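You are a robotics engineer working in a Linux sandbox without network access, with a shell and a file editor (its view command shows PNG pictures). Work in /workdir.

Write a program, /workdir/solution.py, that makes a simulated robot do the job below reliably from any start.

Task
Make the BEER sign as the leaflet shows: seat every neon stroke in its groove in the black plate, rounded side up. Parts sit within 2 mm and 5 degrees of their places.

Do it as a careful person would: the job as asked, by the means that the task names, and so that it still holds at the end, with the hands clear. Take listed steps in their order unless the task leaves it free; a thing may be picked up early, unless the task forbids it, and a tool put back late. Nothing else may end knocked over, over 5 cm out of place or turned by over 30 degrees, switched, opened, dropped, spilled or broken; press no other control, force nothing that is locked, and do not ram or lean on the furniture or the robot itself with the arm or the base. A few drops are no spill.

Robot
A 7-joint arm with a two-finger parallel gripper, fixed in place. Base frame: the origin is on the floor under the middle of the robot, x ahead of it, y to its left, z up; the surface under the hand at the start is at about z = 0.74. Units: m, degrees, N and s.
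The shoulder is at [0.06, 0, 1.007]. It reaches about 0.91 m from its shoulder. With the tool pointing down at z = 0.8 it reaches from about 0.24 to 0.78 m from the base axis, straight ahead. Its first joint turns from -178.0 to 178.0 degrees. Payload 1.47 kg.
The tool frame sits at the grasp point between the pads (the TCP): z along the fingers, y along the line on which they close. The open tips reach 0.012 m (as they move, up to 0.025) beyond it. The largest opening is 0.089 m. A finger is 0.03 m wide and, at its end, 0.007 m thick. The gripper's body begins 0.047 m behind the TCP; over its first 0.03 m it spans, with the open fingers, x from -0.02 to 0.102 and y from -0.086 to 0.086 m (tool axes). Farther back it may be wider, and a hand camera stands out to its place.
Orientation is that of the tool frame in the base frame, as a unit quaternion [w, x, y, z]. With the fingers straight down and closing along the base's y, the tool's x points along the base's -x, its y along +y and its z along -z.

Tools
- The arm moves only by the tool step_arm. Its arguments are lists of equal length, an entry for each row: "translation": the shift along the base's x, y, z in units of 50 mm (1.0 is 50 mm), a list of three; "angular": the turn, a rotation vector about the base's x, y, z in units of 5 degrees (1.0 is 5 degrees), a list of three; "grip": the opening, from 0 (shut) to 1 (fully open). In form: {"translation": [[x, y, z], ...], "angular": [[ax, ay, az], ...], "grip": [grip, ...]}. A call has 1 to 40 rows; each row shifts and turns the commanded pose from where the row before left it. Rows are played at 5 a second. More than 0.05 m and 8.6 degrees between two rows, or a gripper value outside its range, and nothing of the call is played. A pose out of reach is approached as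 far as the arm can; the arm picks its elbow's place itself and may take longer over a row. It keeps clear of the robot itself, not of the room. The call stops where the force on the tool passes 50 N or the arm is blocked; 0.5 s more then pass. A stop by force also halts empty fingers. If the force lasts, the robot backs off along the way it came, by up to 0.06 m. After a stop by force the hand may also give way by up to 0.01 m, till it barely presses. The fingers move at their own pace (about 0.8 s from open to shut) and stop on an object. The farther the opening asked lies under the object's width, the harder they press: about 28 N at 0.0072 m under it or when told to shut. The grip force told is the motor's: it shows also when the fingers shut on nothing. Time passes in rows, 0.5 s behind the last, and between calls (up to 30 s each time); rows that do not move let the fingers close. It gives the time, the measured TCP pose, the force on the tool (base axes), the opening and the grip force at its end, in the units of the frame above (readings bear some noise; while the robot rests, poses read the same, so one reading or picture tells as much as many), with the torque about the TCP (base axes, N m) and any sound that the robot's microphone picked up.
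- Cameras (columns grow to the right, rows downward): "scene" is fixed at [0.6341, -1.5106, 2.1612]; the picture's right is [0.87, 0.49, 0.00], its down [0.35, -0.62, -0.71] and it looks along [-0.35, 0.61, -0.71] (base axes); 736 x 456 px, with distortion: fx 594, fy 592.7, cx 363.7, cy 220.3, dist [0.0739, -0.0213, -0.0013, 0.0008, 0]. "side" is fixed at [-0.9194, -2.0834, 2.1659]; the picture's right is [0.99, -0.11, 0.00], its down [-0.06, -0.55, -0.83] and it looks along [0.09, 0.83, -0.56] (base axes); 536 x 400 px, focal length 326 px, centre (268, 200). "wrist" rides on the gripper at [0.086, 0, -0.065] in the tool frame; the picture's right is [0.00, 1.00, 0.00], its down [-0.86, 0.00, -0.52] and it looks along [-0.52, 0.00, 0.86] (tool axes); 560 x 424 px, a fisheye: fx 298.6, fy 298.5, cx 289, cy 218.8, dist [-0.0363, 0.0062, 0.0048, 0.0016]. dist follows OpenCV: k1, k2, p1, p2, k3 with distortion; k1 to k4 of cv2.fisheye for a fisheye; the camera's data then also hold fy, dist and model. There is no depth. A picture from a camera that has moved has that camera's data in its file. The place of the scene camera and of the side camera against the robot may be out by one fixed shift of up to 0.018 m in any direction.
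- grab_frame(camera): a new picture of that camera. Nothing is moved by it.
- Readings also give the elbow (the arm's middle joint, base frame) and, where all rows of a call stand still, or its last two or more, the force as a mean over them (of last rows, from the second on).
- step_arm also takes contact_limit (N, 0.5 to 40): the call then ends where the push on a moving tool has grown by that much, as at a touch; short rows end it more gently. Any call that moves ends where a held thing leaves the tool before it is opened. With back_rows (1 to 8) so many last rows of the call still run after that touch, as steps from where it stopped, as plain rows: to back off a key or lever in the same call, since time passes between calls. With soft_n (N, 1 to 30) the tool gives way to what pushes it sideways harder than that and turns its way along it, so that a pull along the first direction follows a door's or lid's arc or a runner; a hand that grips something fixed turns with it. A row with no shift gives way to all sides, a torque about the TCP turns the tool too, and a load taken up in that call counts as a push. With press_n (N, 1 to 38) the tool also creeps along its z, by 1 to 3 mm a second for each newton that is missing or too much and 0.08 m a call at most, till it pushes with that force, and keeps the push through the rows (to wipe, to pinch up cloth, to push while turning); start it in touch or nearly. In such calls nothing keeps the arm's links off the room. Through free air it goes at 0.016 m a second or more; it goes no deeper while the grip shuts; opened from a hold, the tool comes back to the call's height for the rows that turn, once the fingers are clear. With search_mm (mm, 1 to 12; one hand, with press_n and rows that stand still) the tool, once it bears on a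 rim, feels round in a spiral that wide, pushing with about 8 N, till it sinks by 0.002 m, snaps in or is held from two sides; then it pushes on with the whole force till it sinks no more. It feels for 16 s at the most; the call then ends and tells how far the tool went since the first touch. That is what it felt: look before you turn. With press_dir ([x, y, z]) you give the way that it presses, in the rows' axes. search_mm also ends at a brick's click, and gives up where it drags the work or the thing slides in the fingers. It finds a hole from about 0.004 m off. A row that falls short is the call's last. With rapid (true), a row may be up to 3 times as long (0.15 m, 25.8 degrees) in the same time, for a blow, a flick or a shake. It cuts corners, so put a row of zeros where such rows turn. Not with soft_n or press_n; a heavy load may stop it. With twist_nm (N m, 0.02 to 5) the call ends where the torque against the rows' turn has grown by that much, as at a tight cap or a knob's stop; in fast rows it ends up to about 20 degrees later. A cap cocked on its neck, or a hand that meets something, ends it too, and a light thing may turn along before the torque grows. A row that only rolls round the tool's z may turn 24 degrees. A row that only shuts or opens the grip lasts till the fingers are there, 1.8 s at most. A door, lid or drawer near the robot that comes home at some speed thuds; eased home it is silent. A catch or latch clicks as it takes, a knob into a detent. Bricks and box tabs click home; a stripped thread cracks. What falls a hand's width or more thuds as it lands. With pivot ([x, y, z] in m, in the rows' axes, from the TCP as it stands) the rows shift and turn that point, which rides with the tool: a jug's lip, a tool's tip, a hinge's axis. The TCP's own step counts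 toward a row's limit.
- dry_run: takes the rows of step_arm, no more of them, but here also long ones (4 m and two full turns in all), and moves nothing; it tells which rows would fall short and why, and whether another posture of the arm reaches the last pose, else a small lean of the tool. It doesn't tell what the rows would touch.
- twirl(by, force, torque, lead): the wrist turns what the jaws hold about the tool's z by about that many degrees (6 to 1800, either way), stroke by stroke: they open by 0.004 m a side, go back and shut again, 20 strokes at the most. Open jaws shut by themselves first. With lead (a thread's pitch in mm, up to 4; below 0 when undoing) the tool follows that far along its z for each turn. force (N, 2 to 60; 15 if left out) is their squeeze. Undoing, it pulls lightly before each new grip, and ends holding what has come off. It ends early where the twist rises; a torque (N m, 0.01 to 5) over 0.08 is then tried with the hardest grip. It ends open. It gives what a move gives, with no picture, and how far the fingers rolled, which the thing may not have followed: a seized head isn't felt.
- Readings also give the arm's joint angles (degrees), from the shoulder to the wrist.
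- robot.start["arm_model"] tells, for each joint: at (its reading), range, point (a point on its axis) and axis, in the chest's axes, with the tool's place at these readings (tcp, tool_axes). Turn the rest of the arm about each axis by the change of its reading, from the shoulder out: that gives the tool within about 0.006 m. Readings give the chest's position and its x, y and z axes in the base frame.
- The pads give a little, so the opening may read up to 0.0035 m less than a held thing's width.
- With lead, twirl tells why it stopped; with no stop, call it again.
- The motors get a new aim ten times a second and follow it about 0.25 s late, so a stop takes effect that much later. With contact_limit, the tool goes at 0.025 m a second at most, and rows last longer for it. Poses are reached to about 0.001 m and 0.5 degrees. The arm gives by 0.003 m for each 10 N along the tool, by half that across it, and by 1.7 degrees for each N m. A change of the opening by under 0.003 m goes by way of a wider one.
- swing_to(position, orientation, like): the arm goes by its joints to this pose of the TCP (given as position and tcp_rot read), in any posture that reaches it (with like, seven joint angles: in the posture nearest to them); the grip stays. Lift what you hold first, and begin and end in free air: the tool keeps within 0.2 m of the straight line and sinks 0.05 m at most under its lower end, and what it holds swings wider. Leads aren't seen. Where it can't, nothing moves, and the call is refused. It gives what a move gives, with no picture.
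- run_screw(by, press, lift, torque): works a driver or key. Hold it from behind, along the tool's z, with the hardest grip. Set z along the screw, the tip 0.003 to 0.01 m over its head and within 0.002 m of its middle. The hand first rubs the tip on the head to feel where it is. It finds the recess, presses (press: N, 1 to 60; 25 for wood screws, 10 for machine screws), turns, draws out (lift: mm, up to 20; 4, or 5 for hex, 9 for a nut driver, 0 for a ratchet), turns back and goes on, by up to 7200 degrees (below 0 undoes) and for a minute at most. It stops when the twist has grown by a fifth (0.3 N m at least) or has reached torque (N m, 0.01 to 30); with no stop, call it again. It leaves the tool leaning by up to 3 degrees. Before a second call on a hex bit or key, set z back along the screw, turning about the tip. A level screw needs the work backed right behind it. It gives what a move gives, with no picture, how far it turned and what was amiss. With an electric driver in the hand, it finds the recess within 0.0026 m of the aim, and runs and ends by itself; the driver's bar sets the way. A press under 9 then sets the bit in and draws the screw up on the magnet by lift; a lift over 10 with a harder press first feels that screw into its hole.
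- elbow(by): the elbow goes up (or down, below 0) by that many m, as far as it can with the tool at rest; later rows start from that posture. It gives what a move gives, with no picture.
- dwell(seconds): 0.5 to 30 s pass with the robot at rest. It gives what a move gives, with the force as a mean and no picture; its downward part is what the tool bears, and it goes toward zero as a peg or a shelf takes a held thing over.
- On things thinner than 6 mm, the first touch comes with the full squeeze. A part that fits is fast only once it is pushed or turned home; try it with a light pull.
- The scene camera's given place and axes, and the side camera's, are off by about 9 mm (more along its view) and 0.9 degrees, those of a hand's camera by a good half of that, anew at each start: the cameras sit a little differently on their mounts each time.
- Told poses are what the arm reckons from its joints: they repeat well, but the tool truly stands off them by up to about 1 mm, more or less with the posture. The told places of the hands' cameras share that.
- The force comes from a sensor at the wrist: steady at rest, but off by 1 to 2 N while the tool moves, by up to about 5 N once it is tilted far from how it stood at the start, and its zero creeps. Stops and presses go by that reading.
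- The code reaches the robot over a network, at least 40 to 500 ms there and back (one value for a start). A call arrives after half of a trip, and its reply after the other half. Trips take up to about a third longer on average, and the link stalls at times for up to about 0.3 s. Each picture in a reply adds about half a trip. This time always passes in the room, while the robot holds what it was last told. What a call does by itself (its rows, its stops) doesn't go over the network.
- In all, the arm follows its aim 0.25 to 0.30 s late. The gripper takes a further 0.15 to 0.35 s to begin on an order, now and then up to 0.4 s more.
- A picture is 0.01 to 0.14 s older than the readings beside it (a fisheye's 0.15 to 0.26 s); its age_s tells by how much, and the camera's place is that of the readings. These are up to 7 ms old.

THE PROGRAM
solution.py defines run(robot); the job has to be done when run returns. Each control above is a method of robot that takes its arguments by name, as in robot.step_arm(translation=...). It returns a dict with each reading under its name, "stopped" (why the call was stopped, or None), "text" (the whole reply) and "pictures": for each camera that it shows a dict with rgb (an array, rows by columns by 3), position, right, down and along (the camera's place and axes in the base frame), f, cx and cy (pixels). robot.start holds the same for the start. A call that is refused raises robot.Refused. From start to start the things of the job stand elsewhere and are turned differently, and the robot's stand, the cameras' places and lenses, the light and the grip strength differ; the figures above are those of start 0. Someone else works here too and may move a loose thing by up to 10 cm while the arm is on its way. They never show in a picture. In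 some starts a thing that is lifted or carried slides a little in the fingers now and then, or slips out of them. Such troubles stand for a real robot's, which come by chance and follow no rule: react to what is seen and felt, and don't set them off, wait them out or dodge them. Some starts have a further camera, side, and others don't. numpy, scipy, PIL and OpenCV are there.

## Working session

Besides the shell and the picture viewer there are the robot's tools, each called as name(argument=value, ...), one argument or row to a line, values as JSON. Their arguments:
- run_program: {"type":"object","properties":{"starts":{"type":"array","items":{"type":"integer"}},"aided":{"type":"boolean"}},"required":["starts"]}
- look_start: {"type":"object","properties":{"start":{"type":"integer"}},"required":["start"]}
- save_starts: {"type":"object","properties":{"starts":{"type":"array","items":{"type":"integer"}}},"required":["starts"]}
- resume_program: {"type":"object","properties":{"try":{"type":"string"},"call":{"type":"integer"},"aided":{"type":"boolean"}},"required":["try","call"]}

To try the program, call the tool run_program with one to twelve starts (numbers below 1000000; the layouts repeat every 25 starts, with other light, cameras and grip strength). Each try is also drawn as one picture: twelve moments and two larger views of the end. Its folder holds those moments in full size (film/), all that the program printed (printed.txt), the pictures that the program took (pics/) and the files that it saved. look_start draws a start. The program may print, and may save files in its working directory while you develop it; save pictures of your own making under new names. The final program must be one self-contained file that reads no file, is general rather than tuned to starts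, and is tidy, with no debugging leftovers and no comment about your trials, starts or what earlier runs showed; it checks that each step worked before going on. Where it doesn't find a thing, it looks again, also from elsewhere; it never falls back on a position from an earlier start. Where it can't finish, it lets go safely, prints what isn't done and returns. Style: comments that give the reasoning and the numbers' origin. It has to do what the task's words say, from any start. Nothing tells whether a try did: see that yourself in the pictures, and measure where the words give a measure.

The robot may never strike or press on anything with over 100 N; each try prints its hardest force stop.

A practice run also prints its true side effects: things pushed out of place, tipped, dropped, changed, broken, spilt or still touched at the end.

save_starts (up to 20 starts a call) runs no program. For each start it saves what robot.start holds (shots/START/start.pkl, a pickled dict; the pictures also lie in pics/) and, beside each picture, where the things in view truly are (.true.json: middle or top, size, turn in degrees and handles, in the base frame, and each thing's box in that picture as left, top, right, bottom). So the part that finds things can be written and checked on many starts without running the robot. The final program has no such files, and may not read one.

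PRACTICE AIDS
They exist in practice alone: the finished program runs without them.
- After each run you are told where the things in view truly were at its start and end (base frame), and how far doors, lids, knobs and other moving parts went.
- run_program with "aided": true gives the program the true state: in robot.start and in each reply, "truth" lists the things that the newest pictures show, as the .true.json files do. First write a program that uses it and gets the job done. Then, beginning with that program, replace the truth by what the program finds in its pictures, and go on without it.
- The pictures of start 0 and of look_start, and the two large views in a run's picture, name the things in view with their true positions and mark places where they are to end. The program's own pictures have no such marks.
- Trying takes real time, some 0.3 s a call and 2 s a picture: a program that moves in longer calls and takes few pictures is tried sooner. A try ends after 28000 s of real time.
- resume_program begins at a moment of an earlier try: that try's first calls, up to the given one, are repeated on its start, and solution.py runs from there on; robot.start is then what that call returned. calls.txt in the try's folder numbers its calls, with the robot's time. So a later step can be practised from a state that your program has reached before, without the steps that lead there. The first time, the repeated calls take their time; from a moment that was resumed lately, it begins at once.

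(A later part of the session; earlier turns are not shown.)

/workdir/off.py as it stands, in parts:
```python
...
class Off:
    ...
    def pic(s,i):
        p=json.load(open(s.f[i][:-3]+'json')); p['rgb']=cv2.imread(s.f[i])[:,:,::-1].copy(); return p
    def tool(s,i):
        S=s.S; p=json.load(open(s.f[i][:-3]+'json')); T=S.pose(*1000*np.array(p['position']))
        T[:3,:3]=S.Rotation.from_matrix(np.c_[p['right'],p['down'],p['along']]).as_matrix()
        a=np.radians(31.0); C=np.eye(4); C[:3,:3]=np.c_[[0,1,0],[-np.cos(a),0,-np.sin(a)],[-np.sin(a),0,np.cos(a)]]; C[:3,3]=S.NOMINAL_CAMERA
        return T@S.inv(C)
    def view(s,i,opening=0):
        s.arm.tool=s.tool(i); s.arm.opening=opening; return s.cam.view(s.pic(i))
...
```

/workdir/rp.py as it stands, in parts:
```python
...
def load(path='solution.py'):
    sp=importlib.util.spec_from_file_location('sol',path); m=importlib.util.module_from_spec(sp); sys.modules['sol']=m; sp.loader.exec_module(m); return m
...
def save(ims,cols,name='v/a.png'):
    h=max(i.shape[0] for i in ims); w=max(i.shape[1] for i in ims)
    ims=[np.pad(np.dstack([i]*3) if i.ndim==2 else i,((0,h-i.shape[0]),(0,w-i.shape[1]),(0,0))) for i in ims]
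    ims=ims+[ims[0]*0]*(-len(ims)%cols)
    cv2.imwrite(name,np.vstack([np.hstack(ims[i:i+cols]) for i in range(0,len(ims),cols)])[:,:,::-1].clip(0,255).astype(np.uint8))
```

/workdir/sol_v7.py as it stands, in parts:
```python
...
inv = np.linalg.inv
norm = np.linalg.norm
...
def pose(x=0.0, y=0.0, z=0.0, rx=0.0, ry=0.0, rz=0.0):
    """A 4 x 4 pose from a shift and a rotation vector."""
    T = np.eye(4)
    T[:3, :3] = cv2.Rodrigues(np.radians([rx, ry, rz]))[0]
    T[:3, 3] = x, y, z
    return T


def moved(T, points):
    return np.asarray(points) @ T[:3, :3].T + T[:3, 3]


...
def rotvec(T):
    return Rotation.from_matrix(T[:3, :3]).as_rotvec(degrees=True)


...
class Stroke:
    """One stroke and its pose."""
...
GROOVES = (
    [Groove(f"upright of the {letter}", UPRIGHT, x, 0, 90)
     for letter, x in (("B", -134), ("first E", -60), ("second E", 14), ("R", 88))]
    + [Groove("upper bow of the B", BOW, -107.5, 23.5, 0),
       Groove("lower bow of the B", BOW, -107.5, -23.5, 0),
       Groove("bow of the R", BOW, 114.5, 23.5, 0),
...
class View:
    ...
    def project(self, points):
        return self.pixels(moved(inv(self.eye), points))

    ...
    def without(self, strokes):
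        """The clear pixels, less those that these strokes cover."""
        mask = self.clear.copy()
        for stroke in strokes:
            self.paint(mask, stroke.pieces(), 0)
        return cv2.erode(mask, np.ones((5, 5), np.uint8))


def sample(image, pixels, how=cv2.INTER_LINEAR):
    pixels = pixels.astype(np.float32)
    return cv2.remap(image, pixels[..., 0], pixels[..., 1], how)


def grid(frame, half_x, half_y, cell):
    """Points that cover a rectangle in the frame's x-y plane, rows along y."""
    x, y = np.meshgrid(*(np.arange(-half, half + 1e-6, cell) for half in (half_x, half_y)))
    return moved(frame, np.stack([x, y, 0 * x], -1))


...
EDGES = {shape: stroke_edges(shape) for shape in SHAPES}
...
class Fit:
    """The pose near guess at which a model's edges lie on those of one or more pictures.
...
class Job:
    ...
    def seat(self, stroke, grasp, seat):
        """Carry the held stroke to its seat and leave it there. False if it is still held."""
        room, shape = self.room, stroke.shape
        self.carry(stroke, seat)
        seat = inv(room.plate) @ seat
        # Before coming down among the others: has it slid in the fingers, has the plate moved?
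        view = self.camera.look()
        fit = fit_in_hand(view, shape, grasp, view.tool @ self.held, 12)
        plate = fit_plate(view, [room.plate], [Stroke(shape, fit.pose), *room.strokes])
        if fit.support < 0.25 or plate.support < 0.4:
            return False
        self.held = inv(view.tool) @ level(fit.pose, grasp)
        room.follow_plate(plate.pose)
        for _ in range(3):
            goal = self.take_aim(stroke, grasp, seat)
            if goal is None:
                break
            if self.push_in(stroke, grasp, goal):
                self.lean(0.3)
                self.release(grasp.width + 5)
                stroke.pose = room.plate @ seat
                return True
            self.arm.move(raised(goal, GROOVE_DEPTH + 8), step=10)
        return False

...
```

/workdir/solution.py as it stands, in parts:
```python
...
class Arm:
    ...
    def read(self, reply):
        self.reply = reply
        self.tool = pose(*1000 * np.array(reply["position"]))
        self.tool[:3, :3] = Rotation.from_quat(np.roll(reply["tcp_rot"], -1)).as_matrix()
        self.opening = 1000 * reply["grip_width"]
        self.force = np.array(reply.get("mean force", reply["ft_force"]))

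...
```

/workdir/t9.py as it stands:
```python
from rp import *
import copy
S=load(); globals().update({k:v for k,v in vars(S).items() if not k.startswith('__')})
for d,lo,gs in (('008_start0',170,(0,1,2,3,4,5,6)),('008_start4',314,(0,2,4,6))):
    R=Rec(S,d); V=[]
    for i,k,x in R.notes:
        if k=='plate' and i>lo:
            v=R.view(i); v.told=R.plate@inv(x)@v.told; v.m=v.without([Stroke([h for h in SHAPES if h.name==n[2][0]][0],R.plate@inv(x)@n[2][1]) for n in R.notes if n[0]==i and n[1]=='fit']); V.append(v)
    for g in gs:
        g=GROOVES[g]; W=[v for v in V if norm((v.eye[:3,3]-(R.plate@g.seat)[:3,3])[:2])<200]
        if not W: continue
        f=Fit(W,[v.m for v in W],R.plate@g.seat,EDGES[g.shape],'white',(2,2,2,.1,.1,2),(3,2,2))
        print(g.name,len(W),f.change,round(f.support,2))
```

```bash
cd /workdir && cat > t8.py <<'E'
from off import *
import io,contextlib
S=load('sol_v7.py'); np.set_printoptions(precision=1,suppress=True,linewidth=200); ims=[]; close=[]
for n in (408,410,411,413,414,419,400,404,406,407,412,424):
    with contextlib.redirect_stdout(io.StringIO()): O=Off(S,f'045_start{n}')
    V=[O.view(i) for i in O.ids[-2:]]; st=[S.Stroke(g.shape,O.plate@g.seat) for g in S.GROOVES]
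    pl=S.Fit(V,[v.without(st) for v in V],O.plate,S.plate_edges,'white',(2,2,.5,.1,.1,.7),(5,3,2))
    out=[]
    for g in S.GROOVES[-2:]:
        seat=pl.pose@g.seat
        f=S.Fit(V,[v.clear for v in V],seat,S.EDGES[g.shape],'orange',(4,4,4,.3,2,4),(6,4,3,2),2.0)
        d=S.inv(seat)@f.pose; out.append(f'{S.moved(d,g.shape.middle)-g.shape.middle} {S.norm(S.rotvec(d)):.1f}deg sup {f.support:.2f}')
    print(n,'plate moved',(S.inv(O.plate)@pl.pose)[:2,3],'|',' | '.join(out))
    v=V[-1]; im=S.sample(O.pic(O.ids[-1])['rgb'],v.project(S.grid(pl.pose@S.pose(z=8),170,150,.8)),cv2.INTER_CUBIC)[::-1].copy()
    cv2.putText(im,str(n),(5,20),0,.7,(255,0,0),2); ims.append(im)
save(ims,4)
E
python3 t8.py
```

```text
408 plate moved [-0.3  0.2] | [ 1.6 -0.4  5.7] 2.1deg sup 0.98 | [ 1.4 -0.7  6.1] 2.2deg sup 0.97
410 plate moved [-0.2  0.1] | [-2.  -0.9  6.1] 3.0deg sup 0.98 | [-2.1 -0.6  6.2] 1.8deg sup 0.97
411 plate moved [-0.1  0.4] | [-1.7 -1.1  6.6] 3.1deg sup 0.98 | [-1.5 -1.1  7. ] 1.7deg sup 0.98
413 plate moved [-0.4  0.2] | [-0.6 -0.3  5.9] 0.6deg sup 0.96 | [ 0.4 -0.8  6.4] 0.4deg sup 0.96
414 plate moved [-0.3 -0. ] | [-0.2 -0.6  5.8] 0.4deg sup 0.97 | [ 0.3 -0.8  6.7] 0.4deg sup 0.97
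419 plate moved [-0.1  0.3] | [-1.7 -0.4  6.3] 3.0deg sup 0.98 | [-2.5 -1.   6.7] 2.6deg sup 0.96
400 plate moved [0.1 0. ] | [-0.1 -0.9  5.7] 1.0deg sup 0.97 | [ 1.2 -1.   7.3] 1.4deg sup 0.83
404 plate moved [-0.5  0.2] | [ 0.2 -0.8  5.7] 0.2deg sup 0.97 | [ 0.7 -0.7  7. ] 0.5deg sup 0.97
406 plate moved [-0.1  0. ] | [-0.7 -0.8  5.5] 0.9deg sup 0.97 | [-1.4 -0.3  6.4] 1.4deg sup 0.97
407 plate moved [-0.1  0.5] | [ 0.8 -0.3  5.4] 0.8deg sup 0.98 | [ 1.9 -0.3  5.8] 1.7deg sup 0.97
412 plate moved [-0.  0.] | [-1.9 -0.5  5.5] 1.9deg sup 0.98 | [-0.6 -0.8  6.7] 0.2deg sup 0.97
424 plate moved [-0.4 -0.1] | [ 1.2 -0.5  6.1] 0.9deg sup 0.97 | [ 0.7 -1.1  7.6] 1.1deg sup 0.94
```

View /workdir/v/a.png

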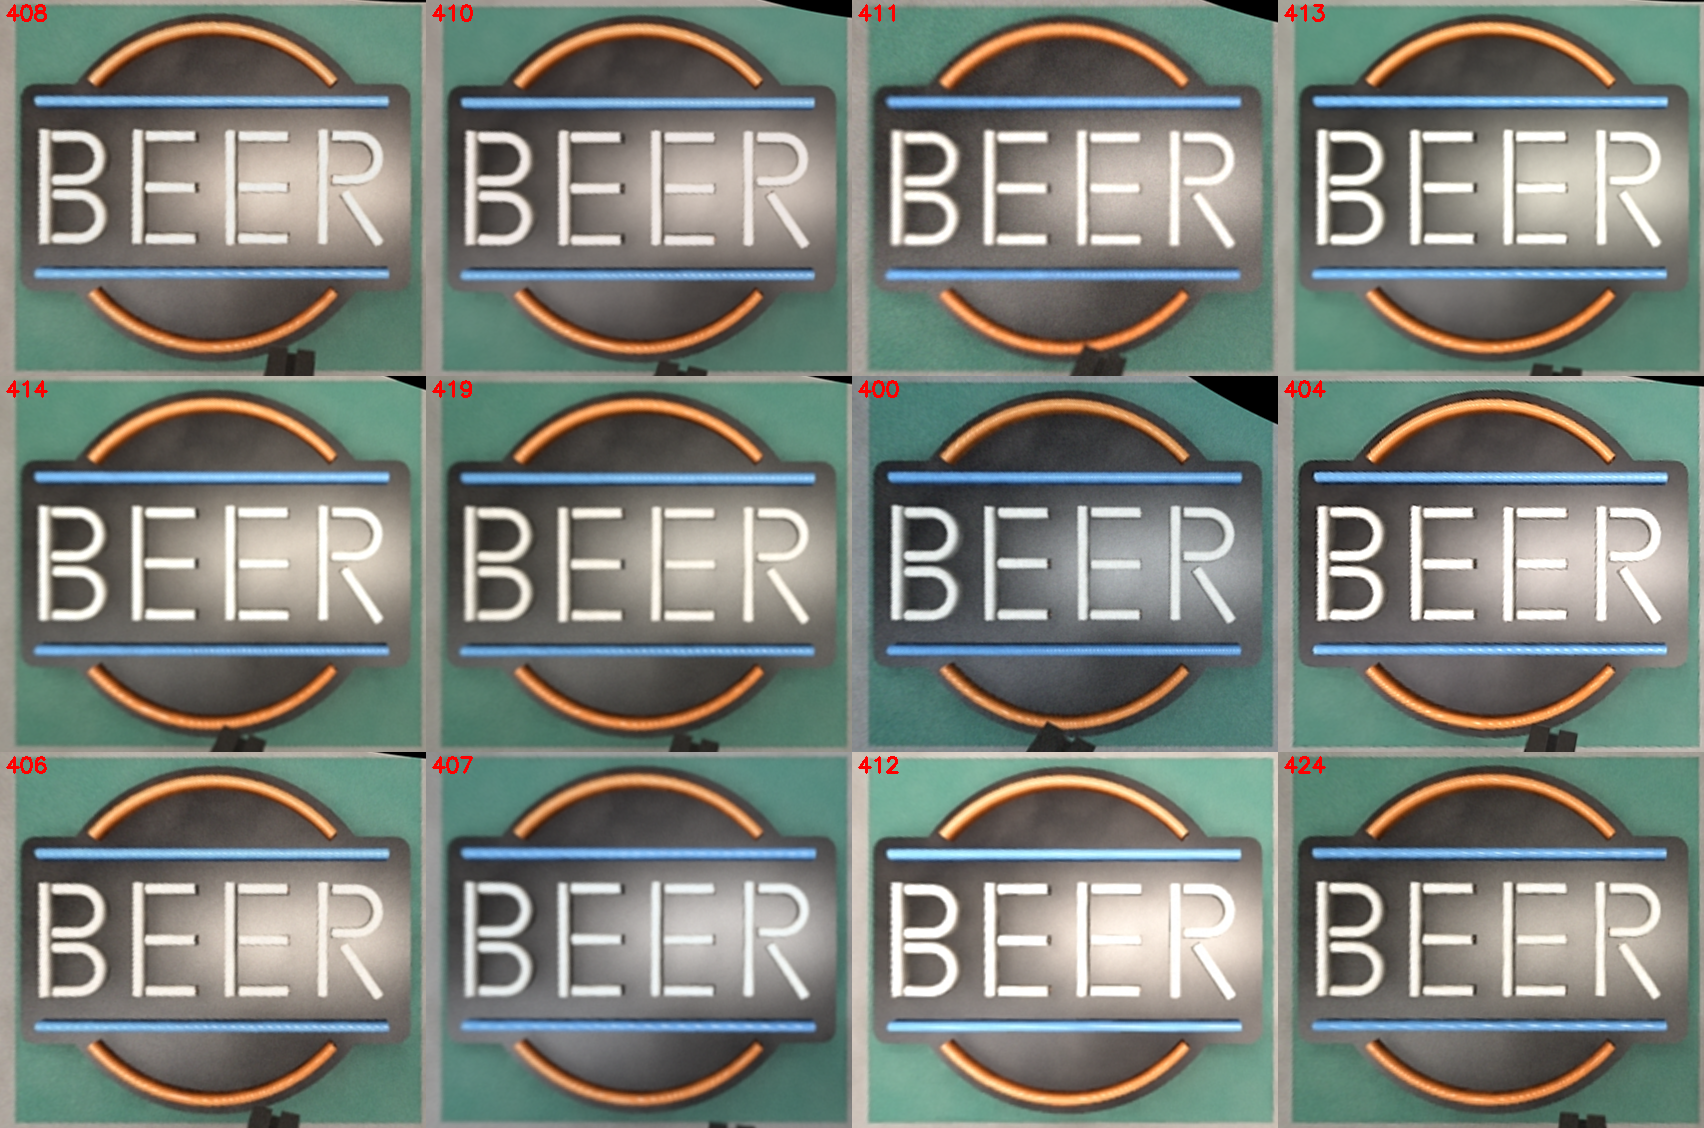

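```bash
cd /workdir && sed -e "s/for n in (408.*/for n in (319,):/; s/045_start/042_start/; s/O.ids\[-2:\]/(1087,1089)/" t8.py > t9.py && python3 t9.py; ls runs/045_start408 runs/045_start408/film; python3 - <<'E'
import cv2,numpy as np
ims=[]
for n in (408,410,411,413,414,419,400,404,406,407,412,424):
    im=cv2.imread(f'runs/045_start{n}/film.png')[600:900,640:].copy(); cv2.putText(im,str(n),(2,20),0,.7,(0,0,255),2); ims.append(im)
for k,name in ((0,'a'),(6,'b')):
    cv2.imwrite(f'v/{name}.png',cv2.resize(np.vstack([np.hstack(ims[i:i+2]) for i in range(k,k+6,2)]),None,fx=1.4,fy=1.4,interpolation=cv2.INTER_CUBIC))
E
```

```text
319 plate moved [-0.5  0.3] | [ 1.3 -0.4  5.2] 1.6deg sup 0.98 | [ 0.9 -0.7  7.2] 0.9deg sup 0.87
runs/045_start408:
calls.txt
film
film.png
pics
printed.txt
solution.py

runs/045_start408/film:
00_0s.png
01_40s.png
02_67s.png
03_116s.png
04_167s.png
05_209s.png
06_294s.png
07_367s.png
08_505s.png
09_698s.png
10_778s.png
11_909s.png
```

View /workdir/v/a.png

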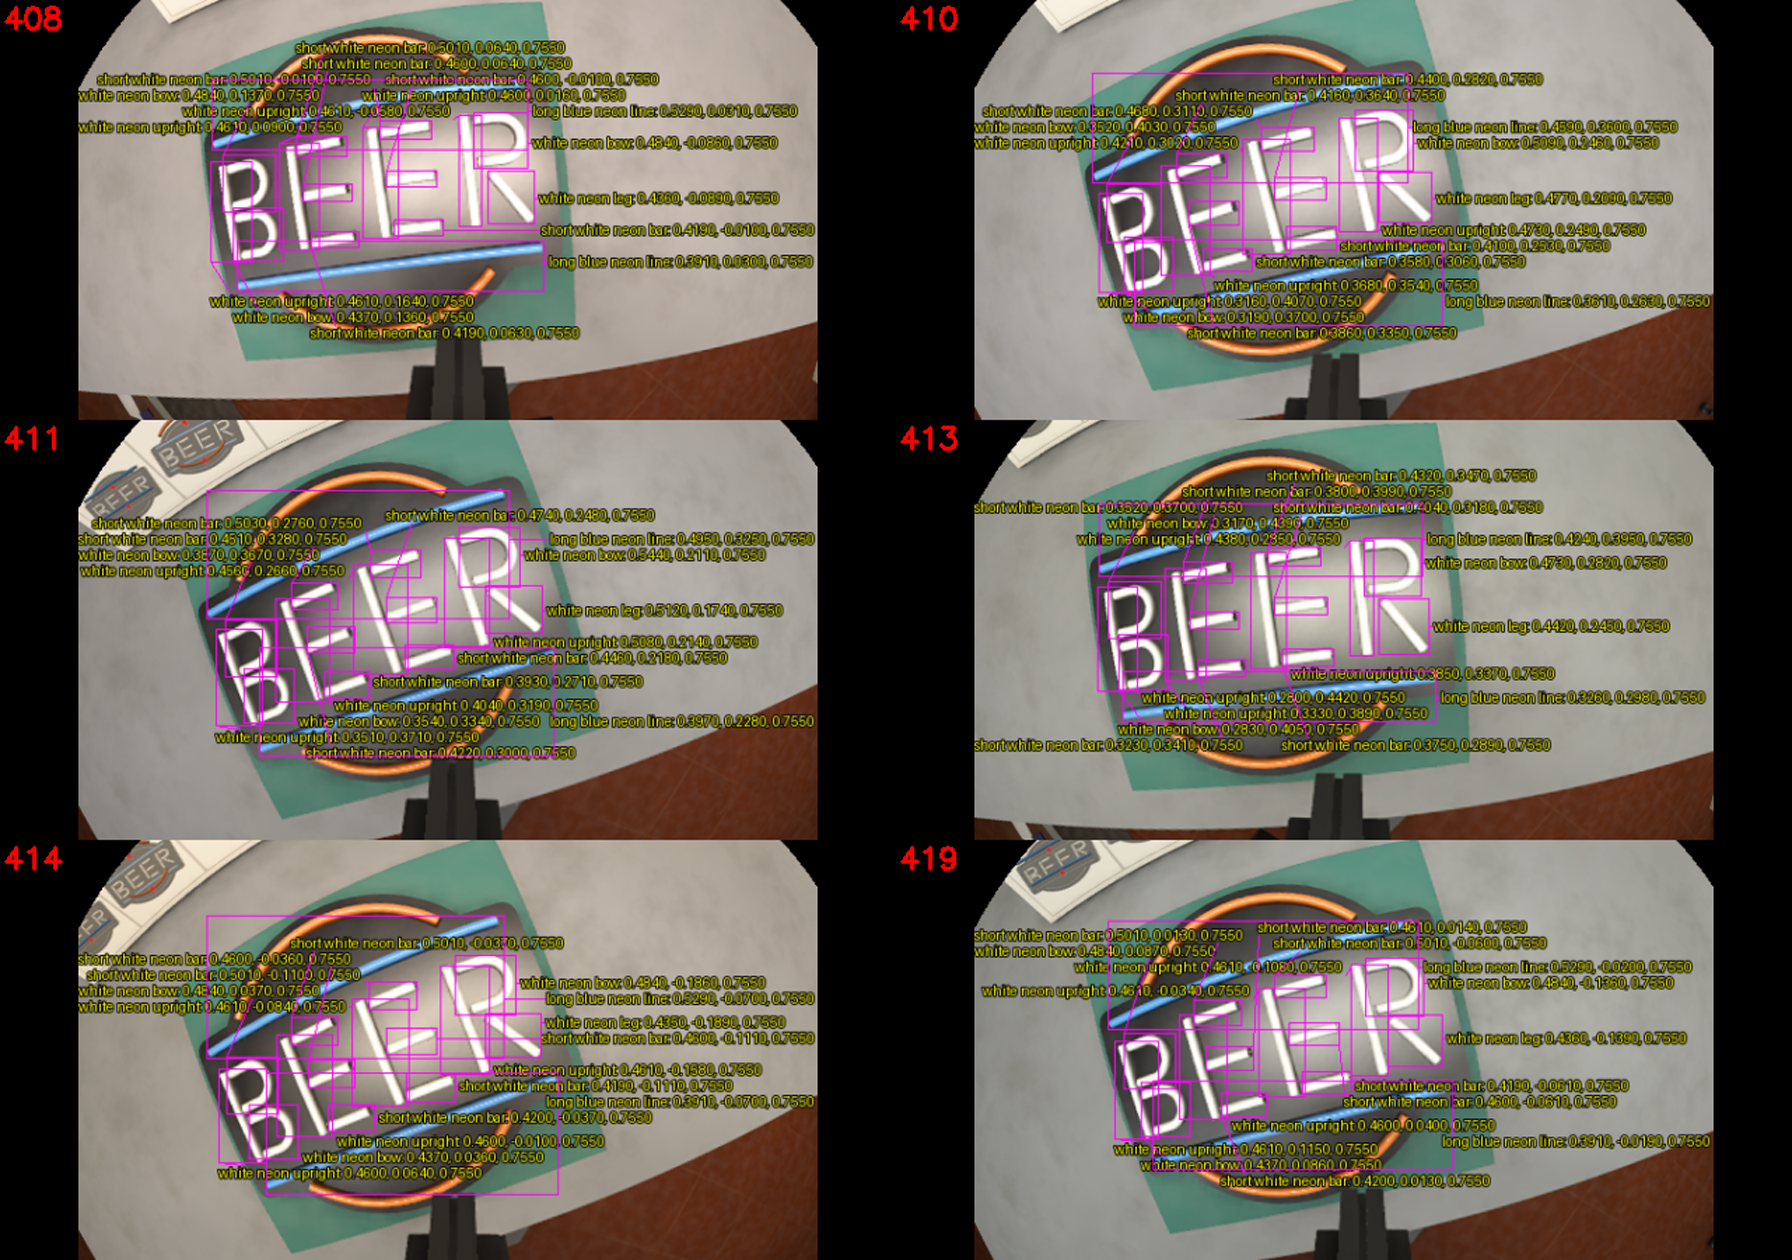

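View /workdir/v/b.png

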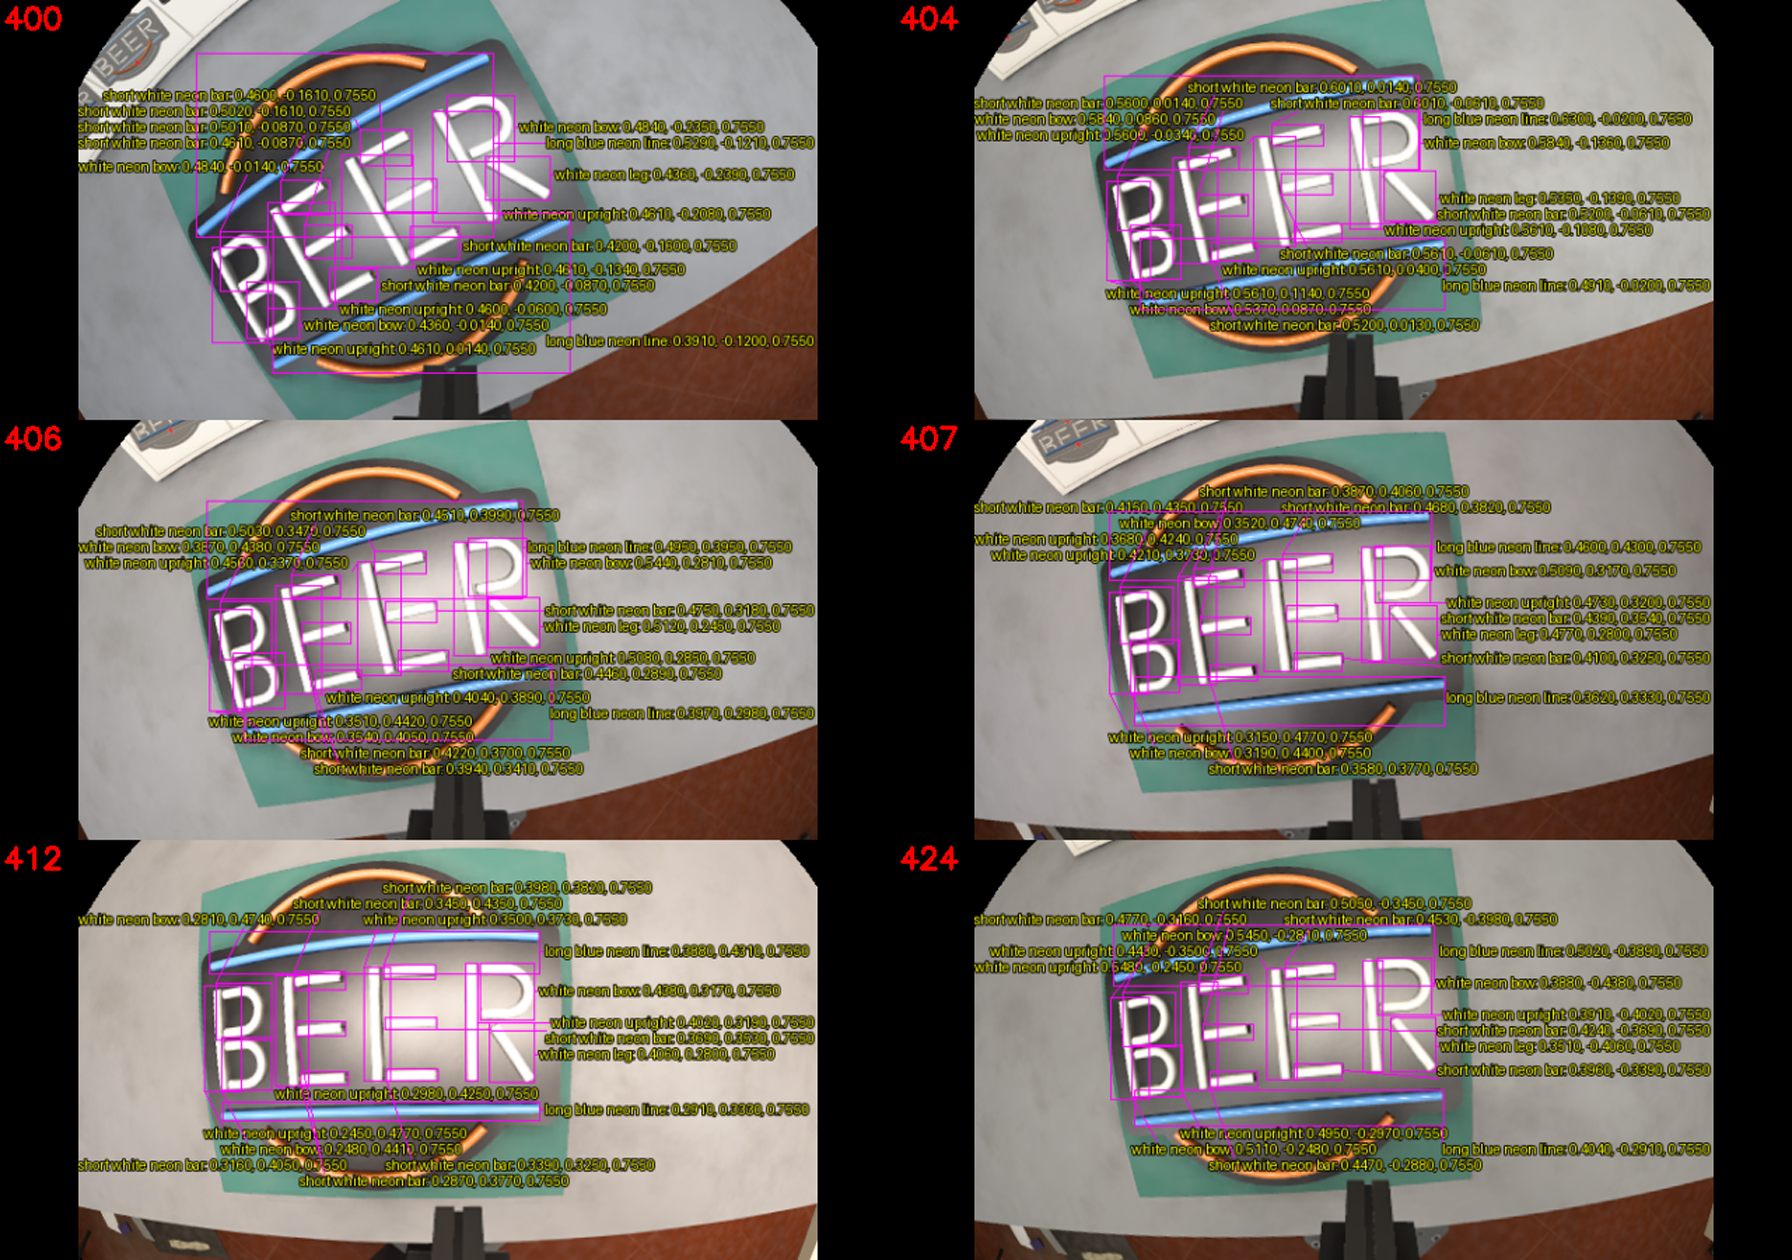

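```bash
cd /workdir && cat > t9.py <<'E'
from off import *
import io,contextlib
S=load('sol_v7.py'); ims=[]
for n,want in ((413,(10,11,12,13,16,17)),(412,(4,5,6,9,10,17)),(404,(4,5,6,7)),(408,(11,12))):
    with contextlib.redirect_stdout(io.StringIO()): O=Off(S,f'045_start{n}')
    ids=[i for i in O.ids if (S.inv(O.room.table)@O.tool(i))[2,3]<53]; print(n,len(ids))
    for k in want:
        g=S.GROOVES[k]; v=O.view(ids[k]); ends=S.moved(O.plate@g.seat,g.shape.line[[0,-1]]+13*S.UP)
        e=ends.mean(0) if g.shape is S.BOW else ends[np.argmax(S.moved(S.inv(v.tool),ends)[:,0])]
        x,y=v.project(e[None])[0]
        im=cv2.getRectSubPix(O.pic(ids[k])['rgb'],(150,150),(float(x),float(y)+10)); im=cv2.resize(im,None,fx=2,fy=2,interpolation=cv2.INTER_CUBIC)
        cv2.putText(im,f'{n} {g.name}',(3,14),0,.5,(255,0,0),1); ims.append(im)
save(ims,6)
E
python3 t9.py; cmp solution.py sol_v7.py && cmp solution.py runs/045_start408/solution.py && echo final-is-tested; grep -n -i 'open(\|imread\|imwrite\|pickle\|truth\|start [0-9]\|trial\|earlier run' solution.py
```

```text
413 18
412 18
404 18
408 18
final-is-tested
1237:    def is_open(self, groove, gap):
1274:        to_seat = stroke.lying or self.is_open(groove, gap)
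1370:        if not strokes and not self.is_open(groove, self.others(None)):
1373:                if self.is_open(groove, self.others(other)) and (found := plan(other)):
```

View /workdir/v/a.png

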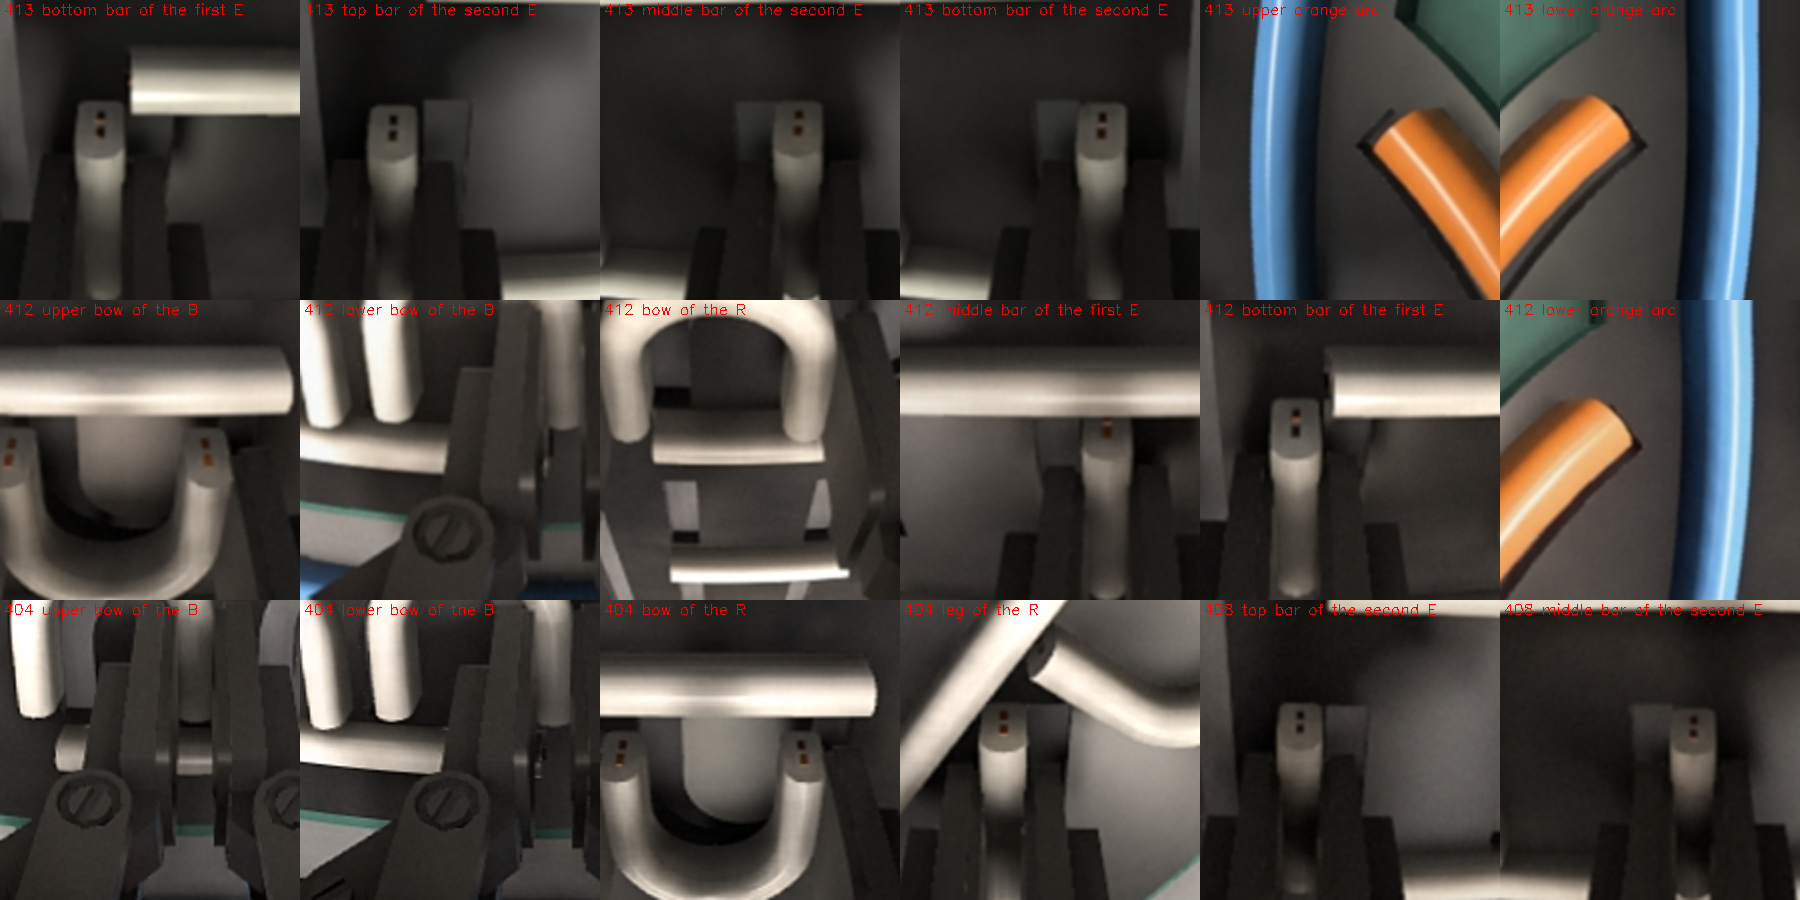

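```bash
cd /workdir && cmp solution.py sol_v7.py && echo "identical to tested build" && python3 -c "import ast;ast.parse(open('solution.py').read());print('parses')" && wc -l solution.py && grep -nE "open\(|imwrite|pickle|np\.load|truth" solution.py | head; ls runs | tail -3
```

```text
identical to tested build
parses
1936 solution.py
1237:    def is_open(self, groove, gap):
1274:        to_seat = stroke.lying or self.is_open(groove, gap)
1370:        if not strokes and not self.is_open(groove, self.others(None)):
1373:                if self.is_open(groove, self.others(other)) and (found := plan(other)):
045_start414
045_start419
045_start424
```

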